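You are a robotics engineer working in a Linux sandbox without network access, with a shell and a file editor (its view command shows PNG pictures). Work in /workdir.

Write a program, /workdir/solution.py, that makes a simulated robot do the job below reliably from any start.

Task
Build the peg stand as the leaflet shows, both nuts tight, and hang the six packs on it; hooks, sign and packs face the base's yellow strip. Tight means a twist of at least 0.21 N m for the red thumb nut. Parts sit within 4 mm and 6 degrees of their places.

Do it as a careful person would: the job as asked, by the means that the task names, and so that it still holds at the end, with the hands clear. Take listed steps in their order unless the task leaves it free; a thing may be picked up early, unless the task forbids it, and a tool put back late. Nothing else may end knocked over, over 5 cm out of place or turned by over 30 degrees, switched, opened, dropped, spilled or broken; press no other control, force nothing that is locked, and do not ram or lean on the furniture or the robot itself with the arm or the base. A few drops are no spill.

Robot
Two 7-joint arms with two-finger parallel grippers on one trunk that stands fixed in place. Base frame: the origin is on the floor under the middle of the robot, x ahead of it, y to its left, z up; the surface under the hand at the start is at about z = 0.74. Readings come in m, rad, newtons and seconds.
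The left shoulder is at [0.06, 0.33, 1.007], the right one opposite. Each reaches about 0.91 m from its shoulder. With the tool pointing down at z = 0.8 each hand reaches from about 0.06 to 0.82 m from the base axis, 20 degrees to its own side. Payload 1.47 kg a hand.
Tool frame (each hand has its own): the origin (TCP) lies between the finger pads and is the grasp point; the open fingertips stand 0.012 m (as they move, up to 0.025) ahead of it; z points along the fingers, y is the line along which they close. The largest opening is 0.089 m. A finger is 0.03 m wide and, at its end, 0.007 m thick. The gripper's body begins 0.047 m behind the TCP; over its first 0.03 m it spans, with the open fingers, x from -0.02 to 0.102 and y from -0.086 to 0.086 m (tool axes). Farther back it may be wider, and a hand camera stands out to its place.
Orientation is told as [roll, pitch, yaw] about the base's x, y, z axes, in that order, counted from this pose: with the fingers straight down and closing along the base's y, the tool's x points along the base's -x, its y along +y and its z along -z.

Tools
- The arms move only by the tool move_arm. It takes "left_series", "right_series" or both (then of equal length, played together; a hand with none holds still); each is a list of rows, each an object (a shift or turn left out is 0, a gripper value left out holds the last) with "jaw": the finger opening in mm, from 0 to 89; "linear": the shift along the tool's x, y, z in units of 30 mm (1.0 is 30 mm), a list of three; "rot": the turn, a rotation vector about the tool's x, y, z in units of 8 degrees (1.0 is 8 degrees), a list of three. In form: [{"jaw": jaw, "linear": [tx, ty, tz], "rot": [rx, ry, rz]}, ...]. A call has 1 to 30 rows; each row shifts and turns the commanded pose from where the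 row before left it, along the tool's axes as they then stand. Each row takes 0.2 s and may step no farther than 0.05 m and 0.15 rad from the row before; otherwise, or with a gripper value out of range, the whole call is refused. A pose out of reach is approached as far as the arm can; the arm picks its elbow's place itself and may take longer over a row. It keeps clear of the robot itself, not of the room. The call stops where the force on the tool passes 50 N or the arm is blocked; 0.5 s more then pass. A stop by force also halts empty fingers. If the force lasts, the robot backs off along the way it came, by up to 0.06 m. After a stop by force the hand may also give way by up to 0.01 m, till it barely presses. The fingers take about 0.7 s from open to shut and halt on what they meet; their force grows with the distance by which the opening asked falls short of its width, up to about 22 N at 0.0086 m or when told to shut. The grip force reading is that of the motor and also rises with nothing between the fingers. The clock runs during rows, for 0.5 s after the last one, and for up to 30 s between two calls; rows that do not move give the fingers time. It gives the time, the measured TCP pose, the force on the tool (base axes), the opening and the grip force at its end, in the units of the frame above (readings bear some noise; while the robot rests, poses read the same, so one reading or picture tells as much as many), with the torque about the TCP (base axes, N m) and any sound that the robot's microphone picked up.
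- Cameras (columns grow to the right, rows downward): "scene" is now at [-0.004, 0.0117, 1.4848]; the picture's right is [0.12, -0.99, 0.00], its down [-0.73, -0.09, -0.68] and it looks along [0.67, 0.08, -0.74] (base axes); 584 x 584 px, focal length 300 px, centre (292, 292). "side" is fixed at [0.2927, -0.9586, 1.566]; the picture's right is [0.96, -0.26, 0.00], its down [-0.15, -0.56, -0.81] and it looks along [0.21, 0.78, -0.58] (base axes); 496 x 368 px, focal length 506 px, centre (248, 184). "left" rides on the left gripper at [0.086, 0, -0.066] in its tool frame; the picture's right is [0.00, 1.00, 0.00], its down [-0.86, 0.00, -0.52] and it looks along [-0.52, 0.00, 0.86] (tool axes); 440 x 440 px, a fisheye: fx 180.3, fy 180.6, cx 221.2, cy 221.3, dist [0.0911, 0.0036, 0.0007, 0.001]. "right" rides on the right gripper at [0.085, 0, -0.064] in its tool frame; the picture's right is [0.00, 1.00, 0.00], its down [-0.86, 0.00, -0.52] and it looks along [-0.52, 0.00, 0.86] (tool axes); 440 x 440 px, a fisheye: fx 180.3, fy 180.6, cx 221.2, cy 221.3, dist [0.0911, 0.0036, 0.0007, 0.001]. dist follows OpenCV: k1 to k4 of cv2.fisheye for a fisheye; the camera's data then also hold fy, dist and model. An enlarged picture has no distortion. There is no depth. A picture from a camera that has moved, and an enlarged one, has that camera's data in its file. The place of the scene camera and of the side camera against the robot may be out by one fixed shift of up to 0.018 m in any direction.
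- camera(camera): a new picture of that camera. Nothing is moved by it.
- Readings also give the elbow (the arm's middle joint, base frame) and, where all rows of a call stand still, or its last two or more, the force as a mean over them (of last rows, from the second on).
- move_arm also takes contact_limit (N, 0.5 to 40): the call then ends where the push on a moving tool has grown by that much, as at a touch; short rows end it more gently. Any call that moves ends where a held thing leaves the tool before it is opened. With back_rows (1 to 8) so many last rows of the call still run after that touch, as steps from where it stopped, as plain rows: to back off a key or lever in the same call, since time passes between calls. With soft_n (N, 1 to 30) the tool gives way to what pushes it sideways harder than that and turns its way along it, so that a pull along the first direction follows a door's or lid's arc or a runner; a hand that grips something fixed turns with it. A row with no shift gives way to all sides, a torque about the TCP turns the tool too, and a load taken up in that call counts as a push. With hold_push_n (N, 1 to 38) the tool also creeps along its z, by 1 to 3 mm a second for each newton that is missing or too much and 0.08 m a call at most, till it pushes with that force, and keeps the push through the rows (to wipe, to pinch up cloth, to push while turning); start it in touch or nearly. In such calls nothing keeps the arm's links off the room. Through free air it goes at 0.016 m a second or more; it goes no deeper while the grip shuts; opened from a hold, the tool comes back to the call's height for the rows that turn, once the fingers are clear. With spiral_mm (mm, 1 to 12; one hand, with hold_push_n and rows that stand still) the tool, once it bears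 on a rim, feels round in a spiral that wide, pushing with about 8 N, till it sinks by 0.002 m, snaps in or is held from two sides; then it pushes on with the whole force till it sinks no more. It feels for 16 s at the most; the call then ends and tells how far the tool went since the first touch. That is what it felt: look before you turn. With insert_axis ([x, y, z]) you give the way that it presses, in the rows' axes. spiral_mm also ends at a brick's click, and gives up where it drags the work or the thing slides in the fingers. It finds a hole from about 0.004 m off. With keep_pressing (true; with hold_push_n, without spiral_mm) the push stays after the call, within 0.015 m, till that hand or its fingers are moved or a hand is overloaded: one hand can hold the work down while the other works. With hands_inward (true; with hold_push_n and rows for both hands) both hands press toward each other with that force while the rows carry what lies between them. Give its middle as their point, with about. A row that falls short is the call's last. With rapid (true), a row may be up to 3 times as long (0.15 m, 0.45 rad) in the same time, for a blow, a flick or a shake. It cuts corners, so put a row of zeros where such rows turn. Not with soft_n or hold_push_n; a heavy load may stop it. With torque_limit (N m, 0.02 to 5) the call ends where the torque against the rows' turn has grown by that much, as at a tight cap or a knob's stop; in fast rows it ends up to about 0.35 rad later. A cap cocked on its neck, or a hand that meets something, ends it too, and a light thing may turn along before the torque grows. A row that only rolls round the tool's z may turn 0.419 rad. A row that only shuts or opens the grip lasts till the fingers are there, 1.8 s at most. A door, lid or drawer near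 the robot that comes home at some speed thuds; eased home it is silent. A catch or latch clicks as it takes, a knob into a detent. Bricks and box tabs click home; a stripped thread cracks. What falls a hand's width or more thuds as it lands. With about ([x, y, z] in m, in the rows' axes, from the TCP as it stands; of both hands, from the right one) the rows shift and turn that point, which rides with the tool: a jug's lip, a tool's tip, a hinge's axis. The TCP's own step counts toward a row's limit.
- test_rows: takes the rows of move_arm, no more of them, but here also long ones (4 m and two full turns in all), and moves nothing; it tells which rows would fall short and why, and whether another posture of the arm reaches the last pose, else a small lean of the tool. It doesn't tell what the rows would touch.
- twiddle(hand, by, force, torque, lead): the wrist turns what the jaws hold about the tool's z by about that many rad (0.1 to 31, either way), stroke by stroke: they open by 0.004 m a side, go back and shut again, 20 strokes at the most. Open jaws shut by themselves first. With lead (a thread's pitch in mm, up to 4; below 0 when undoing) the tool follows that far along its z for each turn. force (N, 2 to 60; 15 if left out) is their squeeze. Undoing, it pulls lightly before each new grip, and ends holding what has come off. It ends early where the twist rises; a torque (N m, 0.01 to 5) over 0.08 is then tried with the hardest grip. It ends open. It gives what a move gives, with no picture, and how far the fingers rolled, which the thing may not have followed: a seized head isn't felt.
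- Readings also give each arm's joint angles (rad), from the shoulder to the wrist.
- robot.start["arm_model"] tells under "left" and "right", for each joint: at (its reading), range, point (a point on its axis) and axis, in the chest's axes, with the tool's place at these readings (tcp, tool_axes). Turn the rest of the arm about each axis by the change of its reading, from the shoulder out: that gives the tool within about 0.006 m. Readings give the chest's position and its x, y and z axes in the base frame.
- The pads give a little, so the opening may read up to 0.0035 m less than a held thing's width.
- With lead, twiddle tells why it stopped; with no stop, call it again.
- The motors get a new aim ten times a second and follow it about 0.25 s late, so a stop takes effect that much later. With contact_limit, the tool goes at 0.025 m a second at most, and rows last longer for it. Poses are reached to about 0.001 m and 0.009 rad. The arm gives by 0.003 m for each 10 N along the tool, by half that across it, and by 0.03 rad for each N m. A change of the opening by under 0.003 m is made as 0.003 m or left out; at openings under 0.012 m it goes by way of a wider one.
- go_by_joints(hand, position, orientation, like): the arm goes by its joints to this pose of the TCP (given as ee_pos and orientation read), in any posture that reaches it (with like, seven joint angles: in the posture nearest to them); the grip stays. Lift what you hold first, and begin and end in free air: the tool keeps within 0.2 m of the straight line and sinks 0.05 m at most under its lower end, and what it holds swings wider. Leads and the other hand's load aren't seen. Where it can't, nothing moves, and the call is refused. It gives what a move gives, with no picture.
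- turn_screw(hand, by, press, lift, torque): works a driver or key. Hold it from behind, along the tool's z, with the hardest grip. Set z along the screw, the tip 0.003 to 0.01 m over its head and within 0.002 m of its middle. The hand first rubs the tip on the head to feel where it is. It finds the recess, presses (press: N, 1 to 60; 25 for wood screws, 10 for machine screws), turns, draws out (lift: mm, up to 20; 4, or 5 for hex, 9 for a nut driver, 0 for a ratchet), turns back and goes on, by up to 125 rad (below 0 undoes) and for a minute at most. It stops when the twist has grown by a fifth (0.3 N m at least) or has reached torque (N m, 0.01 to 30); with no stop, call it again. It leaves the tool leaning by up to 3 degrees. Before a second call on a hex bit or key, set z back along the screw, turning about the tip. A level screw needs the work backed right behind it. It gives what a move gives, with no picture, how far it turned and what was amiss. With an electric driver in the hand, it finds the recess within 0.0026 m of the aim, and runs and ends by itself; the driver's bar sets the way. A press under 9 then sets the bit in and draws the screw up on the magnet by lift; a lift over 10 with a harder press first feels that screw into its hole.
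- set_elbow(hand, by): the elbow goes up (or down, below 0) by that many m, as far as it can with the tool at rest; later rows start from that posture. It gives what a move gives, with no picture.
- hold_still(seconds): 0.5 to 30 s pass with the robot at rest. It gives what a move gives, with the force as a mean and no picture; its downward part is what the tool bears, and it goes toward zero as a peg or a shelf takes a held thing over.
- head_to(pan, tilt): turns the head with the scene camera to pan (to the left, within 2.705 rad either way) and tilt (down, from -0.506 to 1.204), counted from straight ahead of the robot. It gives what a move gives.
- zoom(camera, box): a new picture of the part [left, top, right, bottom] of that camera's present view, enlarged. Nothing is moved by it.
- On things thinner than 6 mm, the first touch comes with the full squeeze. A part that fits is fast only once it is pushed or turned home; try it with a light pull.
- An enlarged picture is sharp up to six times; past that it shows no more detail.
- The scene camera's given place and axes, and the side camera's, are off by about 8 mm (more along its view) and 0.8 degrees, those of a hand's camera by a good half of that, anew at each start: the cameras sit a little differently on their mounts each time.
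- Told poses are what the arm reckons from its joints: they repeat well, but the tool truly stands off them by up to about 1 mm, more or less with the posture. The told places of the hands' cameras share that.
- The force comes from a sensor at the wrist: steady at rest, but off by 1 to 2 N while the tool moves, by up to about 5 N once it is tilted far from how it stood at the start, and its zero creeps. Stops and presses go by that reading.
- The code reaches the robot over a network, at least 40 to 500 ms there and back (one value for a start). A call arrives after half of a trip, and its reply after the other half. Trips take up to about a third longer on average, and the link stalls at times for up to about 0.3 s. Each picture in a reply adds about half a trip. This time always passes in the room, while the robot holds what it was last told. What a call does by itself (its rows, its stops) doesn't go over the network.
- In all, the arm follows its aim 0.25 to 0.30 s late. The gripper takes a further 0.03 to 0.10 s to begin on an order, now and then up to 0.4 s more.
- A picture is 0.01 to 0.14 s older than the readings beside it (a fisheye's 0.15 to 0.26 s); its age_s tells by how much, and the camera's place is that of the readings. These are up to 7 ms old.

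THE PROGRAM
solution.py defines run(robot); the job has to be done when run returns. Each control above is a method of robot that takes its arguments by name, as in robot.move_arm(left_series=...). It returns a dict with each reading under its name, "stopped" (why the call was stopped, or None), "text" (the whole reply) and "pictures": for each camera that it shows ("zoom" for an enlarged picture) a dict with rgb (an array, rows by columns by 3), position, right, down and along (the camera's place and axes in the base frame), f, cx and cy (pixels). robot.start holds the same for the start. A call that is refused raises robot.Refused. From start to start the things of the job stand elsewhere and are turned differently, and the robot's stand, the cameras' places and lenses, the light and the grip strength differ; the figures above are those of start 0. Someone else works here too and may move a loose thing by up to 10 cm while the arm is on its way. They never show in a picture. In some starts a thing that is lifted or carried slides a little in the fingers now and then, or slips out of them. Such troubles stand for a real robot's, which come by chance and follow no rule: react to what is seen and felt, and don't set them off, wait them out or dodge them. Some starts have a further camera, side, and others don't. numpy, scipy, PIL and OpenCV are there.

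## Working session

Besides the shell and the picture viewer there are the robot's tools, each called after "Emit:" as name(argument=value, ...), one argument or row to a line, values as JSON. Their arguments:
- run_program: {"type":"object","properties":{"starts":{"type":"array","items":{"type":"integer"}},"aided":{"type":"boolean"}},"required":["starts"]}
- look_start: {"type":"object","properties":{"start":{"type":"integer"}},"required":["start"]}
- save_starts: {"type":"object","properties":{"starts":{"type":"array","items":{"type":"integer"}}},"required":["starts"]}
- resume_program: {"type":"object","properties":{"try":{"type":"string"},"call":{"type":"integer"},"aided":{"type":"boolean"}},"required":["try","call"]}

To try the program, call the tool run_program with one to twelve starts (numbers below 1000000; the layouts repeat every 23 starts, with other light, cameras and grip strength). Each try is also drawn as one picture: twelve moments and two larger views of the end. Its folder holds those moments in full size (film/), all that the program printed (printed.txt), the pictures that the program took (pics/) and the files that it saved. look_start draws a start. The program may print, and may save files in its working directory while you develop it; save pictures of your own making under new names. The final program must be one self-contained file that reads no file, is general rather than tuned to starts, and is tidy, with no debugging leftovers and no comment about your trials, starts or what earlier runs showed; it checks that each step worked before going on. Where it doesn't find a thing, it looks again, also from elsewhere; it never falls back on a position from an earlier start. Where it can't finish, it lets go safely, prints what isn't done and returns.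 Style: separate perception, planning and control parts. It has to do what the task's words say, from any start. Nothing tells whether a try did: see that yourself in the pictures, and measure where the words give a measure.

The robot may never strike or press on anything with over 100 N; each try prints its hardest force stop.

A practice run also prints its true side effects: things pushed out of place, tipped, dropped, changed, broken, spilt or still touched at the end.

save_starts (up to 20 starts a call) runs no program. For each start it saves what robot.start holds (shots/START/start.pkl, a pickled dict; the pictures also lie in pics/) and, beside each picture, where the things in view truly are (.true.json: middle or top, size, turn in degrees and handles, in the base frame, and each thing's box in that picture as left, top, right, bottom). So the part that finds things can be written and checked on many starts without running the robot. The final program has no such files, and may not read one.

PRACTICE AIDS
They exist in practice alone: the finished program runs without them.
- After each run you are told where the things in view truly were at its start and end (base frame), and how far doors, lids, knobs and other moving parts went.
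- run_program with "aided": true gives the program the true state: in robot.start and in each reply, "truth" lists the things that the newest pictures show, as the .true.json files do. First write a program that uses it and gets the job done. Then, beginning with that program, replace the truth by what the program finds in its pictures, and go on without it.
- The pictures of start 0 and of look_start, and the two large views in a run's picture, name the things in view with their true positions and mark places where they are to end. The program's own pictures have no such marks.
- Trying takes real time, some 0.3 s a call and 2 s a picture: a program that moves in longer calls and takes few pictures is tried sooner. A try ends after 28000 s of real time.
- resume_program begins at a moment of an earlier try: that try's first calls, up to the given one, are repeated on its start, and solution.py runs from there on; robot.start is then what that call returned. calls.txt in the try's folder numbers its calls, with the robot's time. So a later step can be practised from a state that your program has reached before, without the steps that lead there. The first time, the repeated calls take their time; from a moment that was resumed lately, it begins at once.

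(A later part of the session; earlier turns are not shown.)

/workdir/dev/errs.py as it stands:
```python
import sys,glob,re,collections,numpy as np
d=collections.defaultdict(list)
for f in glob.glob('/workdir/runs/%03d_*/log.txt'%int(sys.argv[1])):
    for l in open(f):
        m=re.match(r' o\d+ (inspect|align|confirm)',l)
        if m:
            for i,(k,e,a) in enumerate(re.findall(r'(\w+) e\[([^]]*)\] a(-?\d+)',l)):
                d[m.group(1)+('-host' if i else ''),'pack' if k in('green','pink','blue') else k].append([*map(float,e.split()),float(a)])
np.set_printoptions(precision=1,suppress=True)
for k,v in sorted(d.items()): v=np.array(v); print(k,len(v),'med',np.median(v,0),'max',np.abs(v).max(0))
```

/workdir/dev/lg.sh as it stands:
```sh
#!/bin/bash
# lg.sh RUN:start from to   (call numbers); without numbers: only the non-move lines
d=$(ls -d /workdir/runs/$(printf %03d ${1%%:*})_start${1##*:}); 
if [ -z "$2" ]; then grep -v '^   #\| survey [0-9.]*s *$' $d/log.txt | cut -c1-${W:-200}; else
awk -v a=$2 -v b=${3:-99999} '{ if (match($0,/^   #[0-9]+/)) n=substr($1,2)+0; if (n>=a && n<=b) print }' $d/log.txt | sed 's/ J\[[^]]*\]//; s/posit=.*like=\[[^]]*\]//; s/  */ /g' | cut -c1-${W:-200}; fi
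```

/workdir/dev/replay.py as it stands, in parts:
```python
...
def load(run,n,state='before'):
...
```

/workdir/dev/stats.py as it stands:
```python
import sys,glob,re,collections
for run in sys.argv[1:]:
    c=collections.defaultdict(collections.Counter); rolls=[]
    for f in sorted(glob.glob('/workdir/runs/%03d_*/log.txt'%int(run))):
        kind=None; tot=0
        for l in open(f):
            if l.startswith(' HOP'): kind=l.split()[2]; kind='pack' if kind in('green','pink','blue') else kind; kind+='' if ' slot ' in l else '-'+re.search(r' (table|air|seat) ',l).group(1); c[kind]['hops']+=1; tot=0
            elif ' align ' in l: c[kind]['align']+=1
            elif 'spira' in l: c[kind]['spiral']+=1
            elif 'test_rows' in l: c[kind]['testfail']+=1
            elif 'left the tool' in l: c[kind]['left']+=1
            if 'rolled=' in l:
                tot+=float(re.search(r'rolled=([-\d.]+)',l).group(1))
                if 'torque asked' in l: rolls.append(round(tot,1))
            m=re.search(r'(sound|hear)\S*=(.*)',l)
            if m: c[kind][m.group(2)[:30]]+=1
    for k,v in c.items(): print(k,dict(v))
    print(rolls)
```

Emit:
run_program(
  starts=[300,301,302,305,307,309],
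  aided=true,
)

```text
start 300: the program ran to its end; ended at 1882 s after 784 calls; force stops 0; side effects: none; picture: runs/025_start300/film.png
truly, at the start (base frame, m): peg stand base middle [0.679, 0.015, 0.762], turned 106.0 degrees; white post middle [0.714, 0.407, 0.842], turned -90.0 degrees; white post middle [0.714, 0.317, 0.842], turned -90.0 degrees; cross bar middle [0.479, 0.026, 0.748], turned -90.0 degrees; header sign middle [0.538, 0.069, 0.766], turned -90.0 degrees; peg hook middle [0.604, 0.422, 0.775], turned -90.0 degrees; green hand wipes pack middle [0.515, -0.247, 0.798], turned -81.0 degrees; green hand wipes pack middle [0.654, -0.321, 0.798], turned -86.0 degrees; peg hook middle [0.604, 0.362, 0.775], turned -90.0 degrees; pink face wipes pack middle [0.525, -0.336, 0.798], turned -81.0 degrees; pink face wipes pack middle [0.579, -0.239, 0.798], turned -86.0 degrees; peg hook middle [0.604, 0.302, 0.775], turned -90.0 degrees; blue lens wipes pack middle [0.644, -0.232, 0.798], turned -81.0 degrees; blue lens wipes pack middle [0.59, -0.329, 0.798], turned -86.0 degrees; red thumb nut middle [0.505, 0.345, 0.76], turned 96.0 degrees; red thumb nut middle [0.525, 0.446, 0.76], turned -86.0 degrees
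truly, at the end (base frame, m): peg stand base middle [0.547, -0.009, 0.762], turned 95.0 degrees; white post middle [0.519, -0.142, 0.84], turned -86.0 degrees; white post middle [0.495, 0.116, 0.841], turned -85.0 degrees; cross bar middle [0.508, -0.013, 0.903], turned -85.0 degrees; header sign middle [0.508, -0.013, 0.937], turned 96.0 degrees; peg hook middle [0.53, 0.069, 0.904], turned 95.0 degrees; green hand wipes pack middle [0.515, -0.248, 0.798], turned -81.0 degrees; green hand wipes pack middle [0.542, -0.09, 0.855], turned 100.0 degrees; peg hook middle [0.545, -0.09, 0.904], turned 95.0 degrees; pink face wipes pack middle [0.526, -0.34, 0.798], turned -82.0 degrees; pink face wipes pack middle [0.58, -0.241, 0.798], turned -86.0 degrees; peg hook middle [0.538, -0.01, 0.904], turned 96.0 degrees; blue lens wipes pack middle [0.644, -0.232, 0.798], turned -81.0 degrees; blue lens wipes pack middle [0.59, -0.329, 0.798], turned -86.0 degrees; red thumb nut middle [0.519, -0.142, 0.927], turned 87.0 degrees; red thumb nut middle [0.495, 0.115, 0.927], turned -81.0 degrees

start 301: the program ran to its end; ended at 4306 s after 2044 calls; force stops 0; side effects: none; picture: runs/025_start301/film.png
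truly, at the start (base frame, m): peg stand base middle [0.611, 0.037, 0.762], turned -3.0 degrees; white post middle [0.649, 0.346, 0.842], turned -88.0 degrees; white post middle [0.653, 0.256, 0.842], turned -88.0 degrees; cross bar middle [0.421, -0.026, 0.748], turned -93.0 degrees; header sign middle [0.37, 0.0, 0.766], turned 91.0 degrees; peg hook middle [0.538, 0.357, 0.775], turned -88.0 degrees; green hand wipes pack middle [0.549, -0.292, 0.798], turned -117.0 degrees; green hand wipes pack middle [0.618, -0.434, 0.798], turned -122.0 degrees; peg hook middle [0.541, 0.297, 0.775], turned -88.0 degrees; pink face wipes pack middle [0.505, -0.37, 0.798], turned -117.0 degrees; pink face wipes pack middle [0.606, -0.324, 0.798], turned -122.0 degrees; peg hook middle [0.543, 0.237, 0.775], turned -88.0 degrees; blue lens wipes pack middle [0.663, -0.356, 0.798], turned -117.0 degrees; blue lens wipes pack middle [0.562, -0.402, 0.798], turned -122.0 degrees; red thumb nut middle [0.631, 0.194, 0.75], turned 119.0 degrees; red thumb nut middle [0.729, 0.199, 0.748], turned 52.0 degrees
truly, at the end (base frame, m): peg stand base middle [0.558, 0.061, 0.762], turned -2.0 degrees; white post middle [0.689, 0.097, 0.84], turned -2.0 degrees; white post middle [0.43, 0.105, 0.841], turned -92.0 degrees; cross bar middle [0.56, 0.101, 0.903], turned 179.0 degrees; header sign middle [0.559, 0.101, 0.937], turned -1.0 degrees; peg hook middle [0.479, 0.073, 0.904], turned -1.0 degrees; green hand wipes pack middle [0.48, 0.077, 0.855], turned 0.0 degrees; green hand wipes pack middle [0.479, 0.052, 0.854], turned -1.0 degrees; peg hook middle [0.559, 0.071, 0.904], turned -1.0 degrees; pink face wipes pack middle [0.558, 0.049, 0.854], turned 1.0 degrees; pink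 face wipes pack middle [0.559, 0.079, 0.855], turned 6.0 degrees; peg hook middle [0.639, 0.069, 0.904], turned -1.0 degrees; blue lens wipes pack middle [0.639, 0.049, 0.854], turned -1.0 degrees; blue lens wipes pack middle [0.639, 0.072, 0.855], turned -2.0 degrees; red thumb nut middle [0.689, 0.097, 0.927], turned 147.0 degrees; red thumb nut middle [0.43, 0.105, 0.927], turned 77.0 degrees

start 302: the program ran to its end; ended at 1490 s after 715 calls; force stops 0; side effects: none; picture: runs/025_start302/film.png
truly, at the start (base frame, m): peg stand base middle [0.651, 0.001, 0.762], turned -101.0 degrees; white post middle [0.672, 0.382, 0.842], turned -96.0 degrees; white post middle [0.662, 0.293, 0.842], turned -96.0 degrees; cross bar middle [0.395, -0.081, 0.748], turned 89.0 degrees; header sign middle [0.5, 0.059, 0.766], turned -86.0 degrees; peg hook middle [0.564, 0.409, 0.775], turned -96.0 degrees; green hand wipes pack middle [0.494, -0.302, 0.798], turned -66.0 degrees; green hand wipes pack middle [0.648, -0.338, 0.798], turned -71.0 degrees; peg hook middle [0.557, 0.35, 0.775], turned -96.0 degrees; pink face wipes pack middle [0.527, -0.386, 0.798], turned -66.0 degrees; pink face wipes pack middle [0.554, -0.278, 0.798], turned -71.0 degrees; peg hook middle [0.55, 0.29, 0.775], turned -96.0 degrees; blue lens wipes pack middle [0.615, -0.254, 0.798], turned -66.0 degrees; blue lens wipes pack middle [0.588, -0.362, 0.798], turned -71.0 degrees; red thumb nut middle [0.714, 0.393, 0.751], turned -78.0 degrees; red thumb nut middle [0.678, 0.228, 0.754], turned 0.0 degrees
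truly, at the end (base frame, m): peg stand base middle [0.556, 0.026, 0.762], turned -101.0 degrees; white post middle [0.57, -0.109, 0.841], turned -102.0 degrees; white post middle [0.62, 0.146, 0.841], turned -102.0 degrees; cross bar middle [0.595, 0.02, 0.903], turned 79.0 degrees; header sign middle [0.595, 0.019, 0.937], turned -101.0 degrees; peg hook middle [0.58, 0.104, 0.904], turned -101.0 degrees; green hand wipes pack middle [0.583, 0.103, 0.855], turned -100.0 degrees; green hand wipes pack middle [0.56, 0.108, 0.854], turned -101.0 degrees; peg hook middle [0.565, 0.026, 0.904], turned -101.0 degrees; pink face wipes pack middle [0.569, 0.025, 0.855], turned -101.0 degrees; pink face wipes pack middle [0.544, 0.03, 0.854], turned -101.0 degrees; peg hook middle [0.55, -0.053, 0.904], turned -101.0 degrees; blue lens wipes pack middle [0.531, -0.049, 0.854], turned -102.0 degrees; blue lens wipes pack middle [0.554, -0.054, 0.855], turned -102.0 degrees; red thumb nut middle [0.619, 0.146, 0.927], turned -171.0 degrees; red thumb nut middle [0.57, -0.108, 0.927], turned 12.0 degrees

start 305: the program ran to its end; ended at 3763 s after 1803 calls; force stops 0; side effects: none; picture: runs/025_start305/film.png
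truly, at the start (base frame, m): peg stand base middle [0.628, 0.067, 0.762], turned 92.0 degrees; white post middle [0.623, 0.44, 0.842], turned -79.0 degrees; white post middle [0.641, 0.352, 0.842], turned -79.0 degrees; cross bar middle [0.428, -0.184, 0.748], turned -87.0 degrees; header sign middle [0.502, 0.053, 0.766], turned -99.0 degrees; peg hook middle [0.512, 0.433, 0.775], turned -79.0 degrees; green hand wipes pack middle [0.542, -0.237, 0.798], turned -59.0 degrees; green hand wipes pack middle [0.699, -0.253, 0.798], turned -64.0 degrees; peg hook middle [0.524, 0.374, 0.775], turned -79.0 degrees; pink face wipes pack middle [0.585, -0.316, 0.798], turned -59.0 degrees; pink face wipes pack middle [0.599, -0.205, 0.798], turned -64.0 degrees; peg hook middle [0.536, 0.315, 0.775], turned -79.0 degrees; blue lens wipes pack middle [0.656, -0.174, 0.798], turned -59.0 degrees; blue lens wipes pack middle [0.642, -0.284, 0.798], turned -64.0 degrees; red thumb nut middle [0.535, 0.255, 0.748], turned -112.0 degrees; red thumb nut middle [0.641, 0.314, 0.76], turned 96.0 degrees
truly, at the end (base frame, m): peg stand base middle [0.52, 0.013, 0.762], turned 107.0 degrees; white post middle [0.444, 0.125, 0.84], turned -74.0 degrees; white post middle [0.521, -0.123, 0.84], turned -164.0 degrees; cross bar middle [0.482, 0.001, 0.903], turned -73.0 degrees; header sign middle [0.483, 0.001, 0.937], turned 107.0 degrees; peg hook middle [0.488, 0.086, 0.904], turned 107.0 degrees; green hand wipes pack middle [0.556, -0.061, 0.854], turned 109.0 degrees; green hand wipes pack middle [0.533, -0.068, 0.855], turned 112.0 degrees; peg hook middle [0.511, 0.01, 0.904], turned 107.0 degrees; pink face wipes pack middle [0.509, 0.008, 0.855], turned 103.0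 degrees; pink face wipes pack middle [0.534, 0.016, 0.854], turned 107.0 degrees; peg hook middle [0.535, -0.067, 0.904], turned 107.0 degrees; blue lens wipes pack middle [0.486, 0.086, 0.855], turned 107.0 degrees; blue lens wipes pack middle [0.507, 0.093, 0.854], turned 107.0 degrees; red thumb nut middle [0.444, 0.126, 0.927], turned -139.0 degrees; red thumb nut middle [0.521, -0.123, 0.927], turned 79.0 degrees

start 307: the program ran to its end; ended at 4549 s after 1846 calls; force stops 0; side effects: none; picture: runs/025_start307/film.png
truly, at the start (base frame, m): peg stand base middle [0.71, -0.032, 0.762], turned -88.0 degrees; white post middle [0.78, 0.293, 0.842], turned -90.0 degrees; white post middle [0.78, 0.203, 0.842], turned -90.0 degrees; cross bar middle [0.473, -0.009, 0.748], turned -84.0 degrees; header sign middle [0.539, -0.078, 0.766], turned -88.0 degrees; peg hook middle [0.669, 0.307, 0.775], turned -90.0 degrees; green hand wipes pack middle [0.595, -0.304, 0.798], turned -121.0 degrees; green hand wipes pack middle [0.655, -0.45, 0.798], turned -126.0 degrees; peg hook middle [0.67, 0.247, 0.775], turned -90.0 degrees; pink face wipes pack middle [0.546, -0.38, 0.798], turned -121.0 degrees; pink face wipes pack middle [0.65, -0.34, 0.798], turned -126.0 degrees; peg hook middle [0.67, 0.187, 0.775], turned -90.0 degrees; blue lens wipes pack middle [0.704, -0.375, 0.798], turned -121.0 degrees; blue lens wipes pack middle [0.601, -0.415, 0.798], turned -126.0 degrees; red thumb nut middle [0.793, 0.156, 0.76], turned -45.0 degrees; red thumb nut middle [0.719, 0.387, 0.748], turned 149.0 degrees
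truly, at the end (base frame, m): peg stand base middle [0.611, -0.03, 0.762], turned -88.0 degrees; white post middle [0.646, 0.102, 0.84], turned -89.0 degrees; white post middle [0.655, -0.159, 0.84], turned -89.0 degrees; cross bar middle [0.65, -0.029, 0.903], turned -88.0 degrees; header sign middle [0.65, -0.029, 0.937], turned -88.0 degrees; peg hook middle [0.62, -0.03, 0.904], turned -88.0 degrees; green hand wipes pack middle [0.616, 0.049, 0.855], turned -94.0 degrees; green hand wipes pack middle [0.593, 0.049, 0.854], turned -95.0 degrees; peg hook middle [0.617, 0.05, 0.904], turned -88.0 degrees; pink face wipes pack middle [0.592, -0.031, 0.854], turned -90.0 degrees; pink face wipes pack middle [0.615, -0.03, 0.855], turned -92.0 degrees; peg hook middle [0.623, -0.11, 0.904], turned -88.0 degrees; blue lens wipes pack middle [0.6, -0.111, 0.854], turned -89.0 degrees; blue lens wipes pack middle [0.623, -0.11, 0.855], turned -89.0 degrees; red thumb nut middle [0.655, -0.159, 0.927], turned -36.0 degrees; red thumb nut middle [0.646, 0.102, 0.927], turned 105.0 degrees

start 309: the program ran to its end; ended at 942 s after 466 calls; force stops 0; side effects: none; picture: runs/025_start309/film.png
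truly, at the start (base frame, m): peg stand base middle [0.696, 0.053, 0.762], turned -81.0 degrees; white post middle [0.741, 0.403, 0.842], turned -103.0 degrees; white post middle [0.721, 0.316, 0.842], turned -103.0 degrees; cross bar middle [0.445, -0.018, 0.748], turned -94.0 degrees; header sign middle [0.517, 0.054, 0.766], turned -96.0 degrees; peg hook middle [0.637, 0.443, 0.775], turned -103.0 degrees; green hand wipes pack middle [0.559, -0.194, 0.798], turned -102.0 degrees; green hand wipes pack middle [0.662, -0.314, 0.798], turned -107.0 degrees; peg hook middle [0.623, 0.384, 0.775], turned -103.0 degrees; pink face wipes pack middle [0.536, -0.282, 0.798], turned -102.0 degrees; pink face wipes pack middle [0.622, -0.211, 0.798], turned -107.0 degrees; peg hook middle [0.61, 0.326, 0.775], turned -103.0 degrees; blue lens wipes pack middle [0.685, -0.227, 0.798], turned -102.0 degrees; blue lens wipes pack middle [0.599, -0.298, 0.798], turned -107.0 degrees; red thumb nut middle [0.445, 0.348, 0.748], turned -134.0 degrees; red thumb nut middle [0.752, 0.223, 0.748], turned -136.0 degrees
truly, at the end (base frame, m): peg stand base middle [0.632, 0.026, 0.762], turned -95.0 degrees; white post middle [0.661, -0.106, 0.84], turned 175.0 degrees; white post middle [0.682, 0.153, 0.84], turned -96.0 degrees; cross bar middle [0.672, 0.024, 0.903], turned -95.0 degrees; header sign middle [0.671, 0.024, 0.937], turned -94.0 degrees; peg hook middle [0.648, 0.106, 0.904], turned -95.0 degrees; green hand wipes pack middle [0.559, -0.194, 0.798], turned -102.0 degrees; green hand wipes pack middle [0.662, -0.314, 0.798], turned -107.0 degrees; peg hook middle [0.642, 0.026, 0.904], turned -94.0 degrees; pink face wipes pack middle [0.536, -0.282, 0.798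], turned -102.0 degrees; pink face wipes pack middle [0.622, -0.211, 0.798], turned -107.0 degrees; peg hook middle [0.636, -0.053, 0.904], turned -95.0 degrees; blue lens wipes pack middle [0.685, -0.227, 0.798], turned -102.0 degrees; blue lens wipes pack middle [0.599, -0.298, 0.798], turned -107.0 degrees; red thumb nut middle [0.682, 0.153, 0.927], turned -78.0 degrees; red thumb nut middle [0.465, 0.0, 0.748], turned -145.0 degrees
```

```bash
cd /workdir; for s in 300 301 302 305 307 309; do echo "--- $s"; grep -h "MISHAP\|BUG\|Stopped\|Not done\|^END\|built" runs/025_start$s/log.txt | cut -c1-150 | awk '{k=$0; sub(/#[0-9]+/,"",k); if (k!=p) print; else c++; p=k}' | head -24; echo "studies: $(grep -c ' study ' runs/025_start$s/log.txt) ok: $(grep ' study ' runs/025_start$s/log.txt | grep -c True)"; done
```

```text
--- 300
Stopped: the rear pink pack could not be fitted
 MISHAP #784 Mishap('the rear pink pack could not be fitted')
Not done: rear pink pack, rear blue pack, front green pack, front pink pack, front blue pack
END #784 1881s cpu 295s real 2432s
studies: 15 ok: 15
--- 301
 MISHAP #548 Mishap('the front green pack does not sit in its place')
 MISHAP #671 Mishap('no part for the front green pack is found within reach')
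 MISHAP #705 Mishap('the front green pack does not sit in its place')
 MISHAP #789 Mishap('the front pink pack does not sit in its place')
 MISHAP #887 Mishap('no part for the front pink pack is found within reach')
 MISHAP #1018 Mishap('the front pink pack does not sit in its place')
 MISHAP #1116 Mishap('no part for the front pink pack is found within reach')
 MISHAP #1261 Mishap('the front pink pack does not sit in its place')
 MISHAP #1412 Mishap('no part for the rear pink pack is found within reach')
Stopped: the rear pink pack could not be fitted
 MISHAP #2044 Mishap('the rear pink pack could not be fitted')
Not done: rear pink pack
END #2044 4305s cpu 554s real 4788s
studies: 54 ok: 15
--- 302
 MISHAP #672 Mishap('the front blue pack does not sit in its place')
The peg stand is built and stocked.
END #715 1489s cpu 137s real 2001s
studies: 6 ok: 6
--- 305
 MISHAP #660 Mishap('no part for the front green pack is found within reach')
Stopped: the front green pack could not be fitted
 MISHAP #1803 Mishap('the front green pack could not be fitted')
Not done: front green pack
END #1803 3763s cpu 436s real 4335s
studies: 43 ok: 3
--- 307
 MISHAP #576 Mishap('the front pink pack does not sit in its place')
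 MISHAP #789 Mishap('no part for the rear green pack is found within reach')
Stopped: the rear green pack could not be fitted
 MISHAP #1846 Mishap('the rear green pack could not be fitted')
Not done: rear green pack
END #1846 4548s cpu 545s real 5164s
studies: 57 ok: 8
--- 309
 o0459 inspect 0.1s MISHAP  nut e[ 0.5 -0.7  0.5] a-7 t178/180
 MISHAP #460 Mishap('the nut is not where it was')
Stopped: the right nut could not be fitted
 MISHAP #466 Mishap('the right nut could not be fitted')
Not done: right nut, rear green pack, rear pink pack, rear blue pack, front green pack, front pink pack, front blue pack
END #466 942s cpu 164s real 1259s
studies: 3 ok: 3
```

```bash
cd /workdir && W=230 dev/lg.sh 25:309
```

```text
 o0005 first_survey 4.3s  lack ['nut'] 
 o0032 calibrate 9.2s True lack ['nut'] 
 o0032 head_clues 0.1s nut [[449, 352, 740], [752, 224, 740], [451, 379, 740], [468, 334, 740]] lack ['nut'] 
 o0044 study 6.5s nut at [449.9 352.5 740. ]: True lack ['nut'] nut e[0.3 0.2 0.9] a8 t0/0
 o0044 head_clues 0.1s nut [[752, 224, 740]] lack ['nut'] 
 o0056 study 6.0s nut at [752.9 224.6 740. ]: True  nut e[0.3 0.2 0.6] a6 t176/180
== left post  #59 132s cpu 28s
 DRAG [695.8  53.3 740. ] y-81 l0 -> [620.8  23.3 740. ] y-96 l0
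 o0062 inspect 0.2s   base e[-0.1  0.3 -0. ] a0 t0/0
 o0067 inspect 0.2s   base e[-0.1  0.2  0. ] a0 t0/0
== left post  #81 172s cpu 31s
 HOP left post [720.2 317.2 752. ] y167 l0 -> [681.6 152.9 750. ] y176 l0 slot grip [  2.3   0.  141. ] y0 t10 w16 c0.0 cpu 32
 o0084 inspect 0.1s   post e[-0.4 -0.7  0.2] a0 t1/0
 o0096 align 0.6s slid[ 0.2 -0.2 -0.4]/0  post e[0.1 0.3 0.5] a-0 t0/0; base e[ 0.2 -0.7 -0. ] a1 t0/0
 o0106 confirm 0.2s True  post e[-0.4 -0.4  0.9] a-0 t0/0
== right post  #112 210s cpu 34s
 HOP left post [740.1 405.1 752. ] y-103 l1 -> [ 662.3 -107.3  750. ] y176 l0 slot grip [  4.5   0.  140.4] y0 t20 w16 c0.0 cpu 34
 o0115 inspect 0.1s   post e[-0.6 -0.5  0.2] a0 t1/0
 o0127 align 0.6s slid[-0.8 -0.2  0.2]/1  post e[-0.7 -0.  -0.3] a-0 t1/1; base e[-0.6 -0.7 -0. ] a1 t0/0
 o0136 confirm 0.2s True  post e[-0.  -2.1 -0.1] a1 t0/0
== cross bar  #142 250s cpu 36s
 HOP left bar [445.7 -19.  740. ] y-93 l0 -> [671.3  22.3 895. ] y-94 l0 slot grip [-3.7  0.  29. ] y0 t10 w25 c0.4 cpu 37
 o0145 inspect 0.3s   bar e[ 0.6 -0.8  0.3] a1 t0/0
 o0156 align 1.0s slid[ 0.3 -0.1 -1. ]/0  bar e[ 0.5 -0.4  0.4] a1 t0/0; base e[-0.3 -0.1 -0. ] a1 t0/0
 o0166 confirm 0.2s True  bar e[0.3 0.1 0.6] a1 t0/0
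== hook for the green packs  #172 286s cpu 39s
 HOP left hook [664.8 436.  783.4] y-104 l3 -> [677.6 102.7 911. ] y-94 l0 slot grip [-3.5  0.  16.8] y0 t10 w26 c0.0 cpu 39
 o0175 inspect 0.1s   hook e[-0.5 -1.5  0.7] a-1 t1/1
 o0184 align 1.1s slid[-0.2 -0.   0. ]/0  hook e[-0.4 -1.9  0.7] a0 t0/1; bar e[ 1.   0.2 -0. ] a1 t0/0
 o0194 confirm 0.2s True  hook e[ 0.1 -0.8  0.4] a-0 t0/1
== hook for the pink packs  #200 318s cpu 42s
 HOP left hook [651.7 377.7 783.3] y-104 l1 -> [673.   23.2 911. ] y-94 l0 slot grip [-6.9  0.  15.9] y0 t20 w26 c0.0 cpu 42
 o0203 inspect 0.1s   hook e[-0.3 -1.4  0.5] a0 t1/1
 o0212 align 1.2s slid[ 1.2  0.2 -2.1]/1  hook e[0.2 0.1 1. ] a-0 t1/1; bar e[ 0.2 -0.9 -0. ] a1 t0/0
 o0221 confirm 0.2s True  hook e[-0.5  0.3  1. ] a-0 t0/1
== hook for the blue packs  #227 352s cpu 44s
 HOP left hook [637.9 319.1 783.7] y-104 l1 -> [666.4 -56.7 911. ] y-94 l0 slot grip [-10.1   0.   14.4] y0 t30 w26 c0.0 cpu 45
 o0230 inspect 0.1s   hook e[-0.1 -1.5  0.5] a1 t0/1
 o0239 align 1.0s slid[ 0.2  0.  -0. ]/0  hook e[-0.4 -0.2  0.7] a1 t0/1; bar e[-0.4  0.9 -0. ] a1 t0/0
 o0248 confirm 0.2s True  hook e[-0.3  0.7  1.6] a1 t1/0
== sign  #254 385s cpu 47s
 HOP right sign [517.4  53.1 740. ] y-95 l0 -> [671.6  23.4 911. ] y-94 l0 slot grip [ 6.2  0.  38.8] y0 t30 w3 c0.0 cpu 47
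 o0257 inspect 0.2s   sign e[ 0.7 -0.9  0.4] a0 t0/0
 o0268 align 1.4s slid[-0.1 -0.   0.1]/0  sign e[-0.5 -0.1  0.6] a-0 t0/0; base e[-0.5  0.3 -0. ] a1 t0/0
 o0280 confirm 0.2s True  sign e[-0.2  0.2  0.8] a-0 t0/0
== left nut  #286 426s cpu 50s
 HOP left nut [445.3 348.2 740.9] y-171 l0 -> [681. 153. 919.] y-94 l0 slot grip [ 0.  0. 28.] y0 t0 w28 c0.0 cpu 50
 o0289 inspect 0.1s   nut e[-0.4  0.2  0.5] a-6 t2/0
 o0299 align 1.0s slid[ 0.1 -0.  -0. ]/0  nut e[ 0.2 -0.7  1.1] a8 t0/0; base e[ 0.8 -0.1 -0. ] a1 t0/0
 o0312 confirm 0.1s True  nut e[-0.  -0.4  1.8] a-7 t0/0
== right nut  #318 611s cpu 52s
 HOP left nut [751.7 223.1 756.6] y10 l176 -> [465.   0. 756.] y0 l180 table grip [  0.    0.  -13.5] y0 t180 w28 c0.5 cpu 57
 o0321 inspect 0.1s   nut e[ 0.1 -0.2  1.1] a-2 t176/180
 o0339 survey 0.6s  lack ['nut'] 
 o0341 head_clues 0.1s nut [[470, 0, 740], [463, -1, 740], [481, -23, 740], [481, 21, 740], [449, -25, 740]] lack ['nut'] 
 o0353 study 7.5s nut at [470.5  -0.5 740.6]: True  nut e[-0.2 -0.6  1.1] a-10 t175/180
== right nut  #356 688s cpu 67s
 HOP left nut [464.2  -1.  757.1] y55 l175 -> [461.   -6.9 759. ] y-149 l90 table grip [ 13.2   0.  -11.7] y180 t120 w28 c1.0 cpu 73
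 o0360 inspect 0.1s   nut e[0.8 0.6 1.7] a10 t173/180
== right nut  #365 709s cpu 74s
 HOP left nut [466.1   1.5 757.6] y-109 l173 -> [469.    6.9 759. ] y31 l90 table grip [ 10.5   0.  -10.7] y0 t150 w28 c0.5 cpu 80
 o0368 inspect 0.1s   nut e[ 0.7 -1.3  1.3] a-4 t174/180
== right nut  #373 726s cpu 81s
 HOP left nut [465.2  -1.9 757.3] y66 l174 -> [461.   -6.9 759. ] y-149 l90 table grip [ 13.2   0.  -11.7] y180 t120 w28 c1.0 cpu 87
 o0376 inspect 0.1s   nut e[0.1 0.5 1.2] a-4 t174/180
== right nut  #381 742s cpu 88s
 HOP right nut [465.4   1.3 757.2] y-108 l174 -> [469.    6.9 759. ] y31 l90 table grip [ 13.2   0.  -11.7] y180 t120 w28 c1.0 cpu 94
 o0385 inspect 0.1s   nut e[ 0.2 -0.3  1.4] a11 t173/180
== right nut  #390 764s cpu 95s
 HOP left nut [464.6  -1.1 757.3] y51 l173 -> [461.   -6.9 759. ] y-149 l90 table grip [ 10.5   0.  -10.7] y0 t150 w28 c0.5 cpu 102
 o0393 inspect 0.1s   nut e[0.6 0.8 0.9] a5 t178/180
== right nut  #398 782s cpu 102s
 HOP right nut [465.8   0.7 756.9] y147 l178 -> [469.   -6.9 759. ] y-89 l90 table grip [ 13.2   0.  -11.7] y180 t120 w28 c1.0 cpu 109
 o0401 inspect 0.1s   nut e[-0.2  0.5  0.7] a10 t170/180
== right nut  #406 801s cpu 110s
 HOP left nut [463.4   0.6 756.5] y-3 l170 -> [461.    6.9 759. ] y91 l90 table grip [ 10.5   0.  -10.7] y0 t150 w28 c0.5 cpu 116
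 o0409 inspect 0.1s   nut e[0.5 0.6 0.8] a-3 t177/180
== right nut  #414 822s cpu 118s
 HOP right nut [465.9   0.7 756.8] y-164 l177 -> [469.    6.9 759. ] y31 l90 table grip [ 13.2   0.  -11.7] y180 t120 w28 c1.0 cpu 124
 o0417 inspect 0.1s   nut e[-0.4 -0.2  1.3] a7 t171/180
== right nut  #422 840s cpu 125s
 HOP left nut [463.3  -0.3 757.3] y6 l171 -> [461.   -6.9 759. ] y-149 l90 table grip [ 10.5   0.  -10.7] y0 t150 w28 c0.5 cpu 131
 o0425 inspect 0.1s   nut e[0.5 0.4 1.6] a-4 t175/180
== right nut  #430 860s cpu 135s
 HOP right nut [466.1   0.  757.6] y152 l175 -> [465.  -8. 759.] y-119 l90 table grip [ 10.5   0.  -10.7] y0 t150 w28 c0.5 cpu 141
 o0434 inspect 0.1s   nut e[-1.7  1.1  1.2] a-0 t175/180
== right nut  #439 883s cpu 142s
 HOP left nut [462.6   0.9 757.2] y61 l175 -> [461.   -6.9 759. ] y-149 l90 table grip [ 13.2   0.  -11.7] y180 t120 w28 c1.0 cpu 148
 o0443 inspect 0.1s   nut e[1.3 0.6 0.8] a8 t172/180
== right nut  #448 904s cpu 149s
 HOP left nut [466.6   1.7 756.7] y-102 l172 -> [465.   8. 759.] y61 l90 table grip [ 10.5   0.  -10.7] y0 t150 w28 c0.5 cpu 156
 o0451 inspect 0.1s   nut e[ 0.5 -0.7  0.5] a-7 t178/180
== right nut  #456 921s cpu 157s
 HOP left nut [465.4  -0.9 756.5] y62 l178 -> [461.   -6.9 759. ] y-149 l90 table grip [ 13.2   0.  -11.7] y180 t120 w28 c1.0 cpu 163
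 o0459 inspect 0.1s MISHAP  nut e[ 0.5 -0.7  0.5] a-7 t178/180
right nut: the nut is not where it was
 MISHAP #460 Mishap('the nut is not where it was')
 o0464 survey 0.6s  lack ['nut'] 
Stopped: the right nut could not be fitted
 MISHAP #466 Mishap('the right nut could not be fitted')
Not done: right nut, rear green pack, rear pink pack, rear blue pack, front green pack, front pink pack, front blue pack
END #466 942s cpu 164s real 1259s
```

```bash
cd /workdir && W=210 dev/lg.sh 25:300 | sed -n '/rear green pack/,$p' | head -50; echo; W=210 dev/lg.sh 25:301 | sed -n '/front green pack/,$p' | head -50
```

```text
== rear green pack  #404 964s cpu 69s
 HOP right green [ 656.8 -323.6  744. ] y-85 l1 -> [541.6 -92.  799.5] y96 l0 slot grip [ 0.  -6.8 86.7] y90 t15 w55 c0.2 cpu 69
 o0407 inspect 0.1s   green e[ 0.4 -2.1  0. ] a-0 t1/0
 o0417 align 0.8s slid[-0.2  0.1 -0. ]/0  green e[-1.1 -0.4 -0.5] a0 t0/2; hook e[-0.2 -0.7  2.2] a1 t4/2
 o0425 align 0.8s slid[-0.3  0.1 -0. ]/0  green e[-0.2 -0.9 -0.2] a-0 t4/6; hook e[ 1.  -0.8  2.7] a1 t6/0
 o0437 confirm 0.2s True  green e[ 5.2 -0.5 -0.2] a-4 t6/0
== rear pink pack  #443 1025s cpu 73s
 NUDGE right pink [ 581.  -241.5  744. ] y-87 l1 [ 580.1 -240.7  876.2] y90 t0 [25.  0.  0.]
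 o0452 survey 0.6s  lack ['pink'] 
 o0454 head_clues 0.1s pink [[655, -260, 743], [639, -276, 744]] lack ['pink'] 
 o0467 study 8.7s pink at [ 655.2 -260.3  743.6]: True  pink e[-1.3 -1.   0.7] a0 t0/0
== rear pink pack  #470 1097s cpu 92s
 NUDGE right pink [ 526.5 -338.1  744. ] y-81 l0 [ 526.1 -338.1  876.2] y45 t0 [25.  0.  0.]
 o0479 survey 0.6s  lack ['pink'] 
 o0481 head_clues 0.1s pink [[595, -365, 743], [579, -379, 740]] lack ['pink'] 
 o0493 study 8.6s pink at [ 595.9 -365.2  743.8]: True  pink e[-0.7 -1.4  0.3] a0 t0/0
== rear pink pack  #495 1163s cpu 110s
 NUDGE right pink [ 578.7 -240.6  744.7] y-87 l0 [ 578.6 -241.2  877. ] y135 t0 [21.7 12.5  0. ]
 o0504 survey 0.6s  lack ['pink'] 
 o0506 head_clues 0.1s pink [[649, -248, 746], [639, -276, 744]] lack ['pink'] 
 o0518 study 8.5s pink at [ 649.3 -248.2  746.4]: True  pink e[-0.9 -1.3 -0.6] a0 t0/0
== rear pink pack  #520 1228s cpu 129s
 NUDGE right pink [ 524.3 -338.2  744.3] y-81 l0 [ 524.3 -338.6  876.5] y90 t0 [25.  0.  0.]
 o0529 survey 0.5s  lack ['pink'] 
 o0531 head_clues 0.1s pink [[594, -366, 744], [579, -381, 740]] lack ['pink'] 
 o0543 study 8.2s pink at [ 594.7 -366.4  744.9]: True  pink e[-2.5  0.4  4.8] a1 t1/0
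== rear pink pack  #545 1292s cpu 147s
 NUDGE right pink [ 578.9 -240.5  743.4] y-86 l0 [ 579.2 -240.2  875.6] y180 t0 [25.  0.  0.]
 o0554 survey 0.6s  lack ['pink'] pink e[-2.5  0.4  4.8] a1 t1/0
 o0556 head_clues 0.1s pink [[653, -261, 743], [639, -276, 744]] lack ['pink'] 
 o0568 study 8.6s pink at [ 653.2 -261.   743.6]: True  pink e[-0.6 -0.9  1.1] a-0 t0/0
== rear pink pack  #570 1359s cpu 166s
 NUDGE right pink [ 523.2 -336.5  748.8] y-80 l1 [ 522.  -336.6  881. ] y135 t0 [25.  0.  0.]
 o0579 survey 0.6s  lack ['pink'] 
 o0581 head_clues 0.1s pink [[592, -363, 748], [579, -382, 740]] lack ['pink'] 
 o0593 study 8.8s pink at [ 592.4 -363.9  748.7]: True  pink e[ 0.2 -1.2 -0.4] a0 t1/0
== rear pink pack  #595 1423s cpu 184s
 NUDGE right pink [ 579.2 -241.1  745.1] y-86 l0 [ 579.5 -240.8  877.3] y-135 t0 [25.  0.  0.]
 o0604 survey 0.5s  lack ['pink'] 
 o0606 head_clues 0.1s pink [[653, -261, 745], [639, -276, 744]] lack ['pink'] 
 o0618 study 7.6s pink at [ 653.6 -261.1  745. ]: True  pink e[-1.1 -1.8 -0.2] a-0 t0/0
== rear pink pack  #620 1488s cpu 202s
 NUDGE right pink [ 524.  -339.   743.6] y-82 l1 [ 526.1 -339.4  875.8] y180 t0 [25.  0.  0.]
 o0629 survey 0.4s  lack ['pink'] 
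 o0631 head_clues 0.1s pink [[596, -367, 743], [581, -384, 740]] lack ['pink'] 
 o0643 study 6.0s pink at [ 596.2 -367.1  743.4]: True  pink e[-1.4 -1.7 -0.2] a0 t0/0
== rear pink pack  #645 1548s cpu 216s
 NUDGE right pink [ 579.3 -241.5  743.8] y-86 l0 [ 578.7 -242.   876. ] y-90 t0 [25.  0.  0.]
 o0654 survey 0.4s  lack ['pink'] 
 o0656 head_clues 0.1s pink [[653, -261, 743], [639, -276, 744]] lack ['pink'] 

== front green pack  #521 1073s cpu 85s
 HOP right green [ 623.6 -433.9  744. ] y-122 l1 -> [479.   49.5 800.9] y-0 l2 slot grip [ 0.  -7.5 88.1] y90 t0 w55 c0.4 cpu 85
 o0525 inspect 0.1s   green e[ 1.2 -0.  -0.5] a0 t1/0
 o0536 align 0.8s slid[0.  0.1 0. ]/0  green e[-0.4  1.3  0.1] a1 t2/1; hook e[-0.9  0.   1.7] a0 t4/2
 o0546 confirm 0.2s False  green e[-1.8 -2.6  1.4] a-3 t4/1
front green pack: the front green pack does not sit in its place
 MISHAP #548 Mishap('the front green pack does not sit in its place')
 o0550 survey 0.5s  lack ['green'] 
 o0552 head_clues 0.1s green [[521, 54, 800], [538, 58, 750], [659, 66, 750], [434, 53, 750]] lack ['green'] 
 o0564 study 8.7s green at [521.7  54.3 800.9]: False lack ['green'] 
 o0577 study 8.6s green at [538.3  58.8 750. ]: False lack ['green'] 
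 o0589 study 8.5s green at [659.1  66.7 750. ]: False lack ['green'] 
 o0601 study 8.8s green at [434.9  53.2 750. ]: False lack ['green'] 
 o0631 study 8.7s green at [474.9 -14.5 740. ]: False lack ['green'] 
 o0644 study 8.6s green at [540.7 -16.7 740. ]: False lack ['green'] 
== front green pack  #671 1420s cpu 143s
front green pack: no part for the front green pack is found within reach
 MISHAP #671 Mishap('no part for the front green pack is found within reach')
 o0671 survey 0.5s  lack ['green'] 
 o0673 head_clues 0.2s green [[521, 54, 800], [538, 58, 750], [658, 68, 750]] lack ['green'] 
 o0686 study 8.5s green at [521.7  54.3 800.9]: True  green e[-0.   0.4  1.3] a-0 t1/1
== front green pack  #689 1463s cpu 153s
 HOP left green [480.4  53.6 801.3] y2 l1 -> [478.6  45.5 803.2] y-1 l4 seat grip [ 0.  -7.5 88.1] y90 t0 w55 c0.4 cpu 153
 o0693 inspect 0.1s   green e[0.4 2.3 1.5] a0 t1/1
 o0703 confirm 0.2s False  green e[-0.9 -1.2  2.1] a0 t4/1
front green pack: the front green pack does not sit in its place
 MISHAP #705 Mishap('the front green pack does not sit in its place')
 o0707 survey 0.5s  lack ['green'] 
 o0709 head_clues 0.2s green [[521, 53, 801], [539, 57, 750], [660, 64, 750], [610, 58, 804], [436, 52, 750]] lack ['green'] 
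 o0721 study 8.8s green at [521.7  53.7 801.7]: True  green e[ 0.5  2.1 -7.4] a1 t2/1
== front green pack  #724 1529s cpu 163s
 HOP left green [479.9  53.9 792.7] y0 l2 -> [478.6  45.5 803.2] y-1 l4 slot grip [  0.  -10.6  85.6] y90 t15 w55 c0.4 cpu 163
 o0728 inspect 0.1s   green e[ 1.7  2.7 -6.9] a1 t1/1
 o0738 align 0.7s slid[ 2.2 -0.2  8.5]/9  green e[ 0.  -0.   2.1] a0 t12/12; hook e[-0.  -1.8 -0.4] a1 t2/1
 o0752 confirm 0.1s True  green e[ 0.8 -2.2  1.8] a0 t2/1
== front pink pack  #758 1570s cpu 165s
 HOP right pink [ 510.5 -372.2  743.9] y-119 l1 -> [559.7  47.8 801.9] y-1 l2 slot grip [ 0.  -5.3 87.5] y90 t8 w55 c0.2 cpu 165
 o0762 inspect 0.1s   pink e[ 0.8  0.4 -0.4] a-0 t0/0
 o0773 align 0.6s slid[-1.8  0.3 -0.5]/1  pink e[-0.   0.5  0.2] a-0 t2/2; hook e[-1.  -0.   1.3] a0 t3/2
 o0787 confirm 0.1s False  pink e[-1.2 -2.2  2. ] a-1 t3/2
front pink pack: the front pink pack does not sit in its place
 MISHAP #789 Mishap('the front pink pack does not sit in its place')
 o0791 survey 0.3s  lack ['pink'] 
 o0793 head_clues 0.1s pink [[609, 53, 801], [667, 60, 750]] lack ['pink'] 
 o0805 study 6.7s pink at [609.2  53.6 801.7]: False lack ['pink'] 
 o0818 study 6.6s pink at [667.9  60.4 750. ]: False lack ['pink'] 
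 o0838 study 6.6s pink at [611.3 -13.6 740. ]: False lack ['pink'] 
 o0851 study 6.5s pink at [715.7 -30.6 740. ]: False lack ['pink'] 
== front pink pack  #887 1838s cpu 194s
front pink pack: no part for the front pink pack is found within reach
```

```bash
cd /workdir && ls runs/025_start307 | grep -v '\.pkl' ; ls runs/025_start307/film | head -20; ls runs/025_start307/pics | tail -3; python3 - <<'E'
import json,glob
f=sorted(glob.glob('/workdir/shots/0/pics/*scene*.true.json'))[0]
d=json.load(open(f)); print(d.keys()); 
for k,v in d.items():
    if k!='things': print(k,str(v)[:1500])
print([t for t in d['things'] if 'pack' in t['name']][0])
E
```

```text
calls.txt
film
film.png
log.txt
pics
printed.txt
solution.py
00_0s.png
01_89s.png
02_200s.png
03_396s.png
04_852s.png
05_1206s.png
06_1490s.png
07_2040s.png
08_2800s.png
09_3451s.png
10_4033s.png
11_4549s.png
991_zoom.png
997_zoom.json
997_zoom.png
dict_keys(['time_s', 'things'])
time_s 0.0
{'name': 'green hand wipes pack', 'centre': [0.578, -0.246, 0.798], 'size': [0.056, 0.022, 0.108], 'yaw': -64.0, 'tilt': 0, 'foot_top_z': [0.744, 0.852], 'box': [388, 298, 416, 329]}
```

```bash
cd /workdir && python3 dev/errs.py 25; python3 dev/stats.py 25; for s in 300 301 302 305 307; do grep -h "confirm\|review" runs/025_start$s/log.txt | grep "green\|pink\|blue" | cut -c1-250 | head -9; echo; done
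```

```text
('align', 'bar') 6 med [ 0.3 -0.3  0.2  0. ] max [0.6 1.  1.2 1. ]
('align', 'hook') 18 med [-0.3 -0.1  0.1  0. ] max [1.  2.3 1.1 1. ]
('align', 'nut') 11 med [0.  0.  1.1 5. ] max [ 1.1  1.8  1.9 10. ]
('align', 'pack') 31 med [0.8 0.  0.3 0. ] max [  3.8   4.3  22.  175. ]
('align', 'post') 12 med [-0.3  0.1  0.2  0. ] max [1.7 2.2 1.8 1. ]
('align', 'sign') 6 med [-0.3  0.2  0.3  0. ] max [3.  1.6 4.6 1. ]
('align-host', 'bar') 18 med [-0.3 -0.1  0.   0. ] max [1.7 2.  0.  1. ]
('align-host', 'base') 35 med [-0.1  0.1  0.   0. ] max [1.6 2.1 0.  1. ]
('align-host', 'hook') 31 med [-0.2 -0.1  0.6  0. ] max [2.2 1.9 2.7 4. ]
('confirm', 'bar') 6 med [ 0.1 -0.4  0.3  0. ] max [1.  1.2 0.6 1. ]
('confirm', 'hook') 18 med [ 0.  -0.1  0.2  0. ] max [1.3 1.9 3.5 1. ]
('confirm', 'nut') 11 med [ 0.1 -0.3  0.1 -6. ] max [1.9 2.4 2.8 9. ]
('confirm', 'pack') 32 med [-0.2 -0.6  0.6  0. ] max [ 5.5 28.5  3.1  4. ]
('confirm', 'post') 12 med [-0.1  0.   0.8  0. ] max [1.8 2.1 1.8 1. ]
('confirm', 'sign') 6 med [-0.1 -0.   0.8  0. ] max [3.6 1.4 4.2 1. ]
('inspect', 'bar') 8 med [ 0.3 -0.2  0.2  0. ] max [0.6 1.  1.1 1. ]
('inspect', 'base') 12 med [-0.1  0.   0.1  0. ] max [1.2 1.4 0.7 0. ]
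('inspect', 'hook') 18 med [-0.5 -0.1  0.5 -1. ] max [2.6 3.9 1.  4. ]
('inspect', 'nut') 30 med [0.5 0.5 1.  0. ] max [ 1.7  3.7  1.7 11. ]
('inspect', 'pack') 34 med [0.8 0.3 0.1 0. ] max [  7.    2.7  11.8 180. ]
('inspect', 'post') 12 med [-0.3  0.1  0.2  0. ] max [2.3 3.1 0.9 2. ]
('inspect', 'sign') 10 med [ 0.1 -0.1  0.6  0. ] max [2.7 1.8 1.3 1. ]
sign-table {'hops': 4}
bar-table {'hops': 2, 'left': 2}
post {'hops': 12, 'align': 12, 'spiral': 2}
bar {'hops': 6, 'align': 6}
hook {'hops': 18, 'align': 18}
sign {'hops': 6, 'align': 6, 'spiral': 1}
nut {'hops': 11, 'align': 11, 'spiral': 1}
pack {'hops': 28, 'align': 31}
nut-table {'hops': 19}
pack-seat {'hops': 4}
pack-table {'hops': 2}
[37.7, 37.2, 37.8, 37.9, 37.6, 37.3, 40.2, 37.8, 38.1, 37.9, 38.0]
 o0437 confirm 0.2s True  green e[ 5.2 -0.5 -0.2] a-4 t6/0

 o0438 confirm 0.2s True  green e[-1.1 -1.1  1. ] a-0 t2/1
 o0472 confirm 0.2s True  pink e[-0.5 -2.7  3.1] a-0 t2/2
 o0514 confirm 0.2s True  blue e[-0.8 -1.2 -0.3] a0 t4/1
 o0546 confirm 0.2s False  green e[-1.8 -2.6  1.4] a-3 t4/1
 o0703 confirm 0.2s False  green e[-0.9 -1.2  2.1] a0 t4/1
 o0752 confirm 0.1s True  green e[ 0.8 -2.2  1.8] a0 t2/1
 o0787 confirm 0.1s False  pink e[-1.2 -2.2  2. ] a-1 t3/2
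 o1016 confirm 0.1s False  pink e[-0.6 -1.6  0.1] a1 t3/1
 o1259 confirm 0.2s False  pink e[  0.6 -28.5  -2. ] a-4 t1/1

 o0516 confirm 0.2s True  green e[-1.4  0.5  0.1] a0 t3/2
 o0547 confirm 0.1s True  pink e[ 1.5 -0.2  0.7] a-0 t0/0
 o0578 confirm 0.2s True  blue e[ 0.2 -0.4 -0. ] a0 t0/1
 o0611 confirm 0.2s True  green e[ 0.1  0.  -0.1] a0 t1/0
 o0637 confirm 0.2s True  pink e[ 2.1 -0.5 -0.6] a0 t1/0
 o0670 confirm 0.2s False  blue e[ 5.5 -0.3 -2. ] a1 t1/1
 o0707 confirm 0.1s True  blue e[-0.9  0.3  1.2] a1 t1/1
 o0714 review 0.3s []  green e[-0.9  0.6  0.2] a-0 t3/2; green e[-0.6  0.2  1. ] a-0 t1/1; pink e[ 1.8 -0.4 -1.3] a1 t1/0; pink e[ 0.5 -0.5 -1.5] a-0 t0/2; blue e[ 0.5 -0.1 -1.4] a1 t0/2; blue e[-1.2  0.3 -0.2] a1 t1/1

 o0413 confirm 0.2s True  green e[2.9 1.6 0.6] a1 t4/1
 o0443 confirm 0.2s True  pink e[-1.3  0.5  0.3] a0 t1/1
 o0474 confirm 0.2s True  blue e[4.4 1.8 0.6] a0 t4/2
 o0508 confirm 0.2s True  green e[-1.7 -0.5 -0.7] a0 t3/2
 o0539 confirm 0.2s True  pink e[ 1.7  1.3 -1.5] a1 t1/1
 o0571 confirm 0.2s True  blue e[-1.4 -0.4 -0.3] a-0 t4/0
 o0578 review 0.3s ['green', 'blue', 'blue']  green e[-1.5 -1.5 -3.2] a0 t3/2; green e[3.2 1.3 0.5] a-0 t4/2; pink e[0.7 0.9 0.3] a1 t1/1; pink e[-0.2  0.6 -1.9] a-0 t1/1; blue e[4.4 1.8 1. ] a1 t5/2; blue e[-1.2 -0.8 -3.5] a-0 t3/0

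 o0448 confirm 0.2s True  green e[ 3.2 -0.8 -0.7] a0 t3/1
 o0478 confirm 0.2s True  pink e[-1.8 -1.1  1.3] a1 t2/2
 o0508 confirm 0.2s True  blue e[ 2.1 -0.4  2.7] a-0 t1/0
 o0541 confirm 0.2s True  green e[ 1.  -0.9 -0.8] a0 t2/3
 o0574 confirm 0.2s False  pink e[-4.  -0.6  2.2] a0 t4/2
 o0608 confirm 0.2s True  pink e[ 1.9 -0.4  2. ] a-1 t4/1
 o0637 confirm 0.2s True  blue e[-2.1 -0.7  1.2] a0 t3/1
 o0643 review 0.3s ['green', 'pink']  green e[ 1.8 -0.2  0.2] a0 t3/2; green e[ 0.5 -0.5  1.6] a0 t3/2; pink e[ 3.9 -1.1 -0.2] a0 t2/2; blue e[ 2.5 -0.5 -0.8] a-0 t1/1; blue e[-2.5 -0.4  2.4] a0 t4/1; pink e[ 1.5 -0.2  3.4] a-1 t4/1
```

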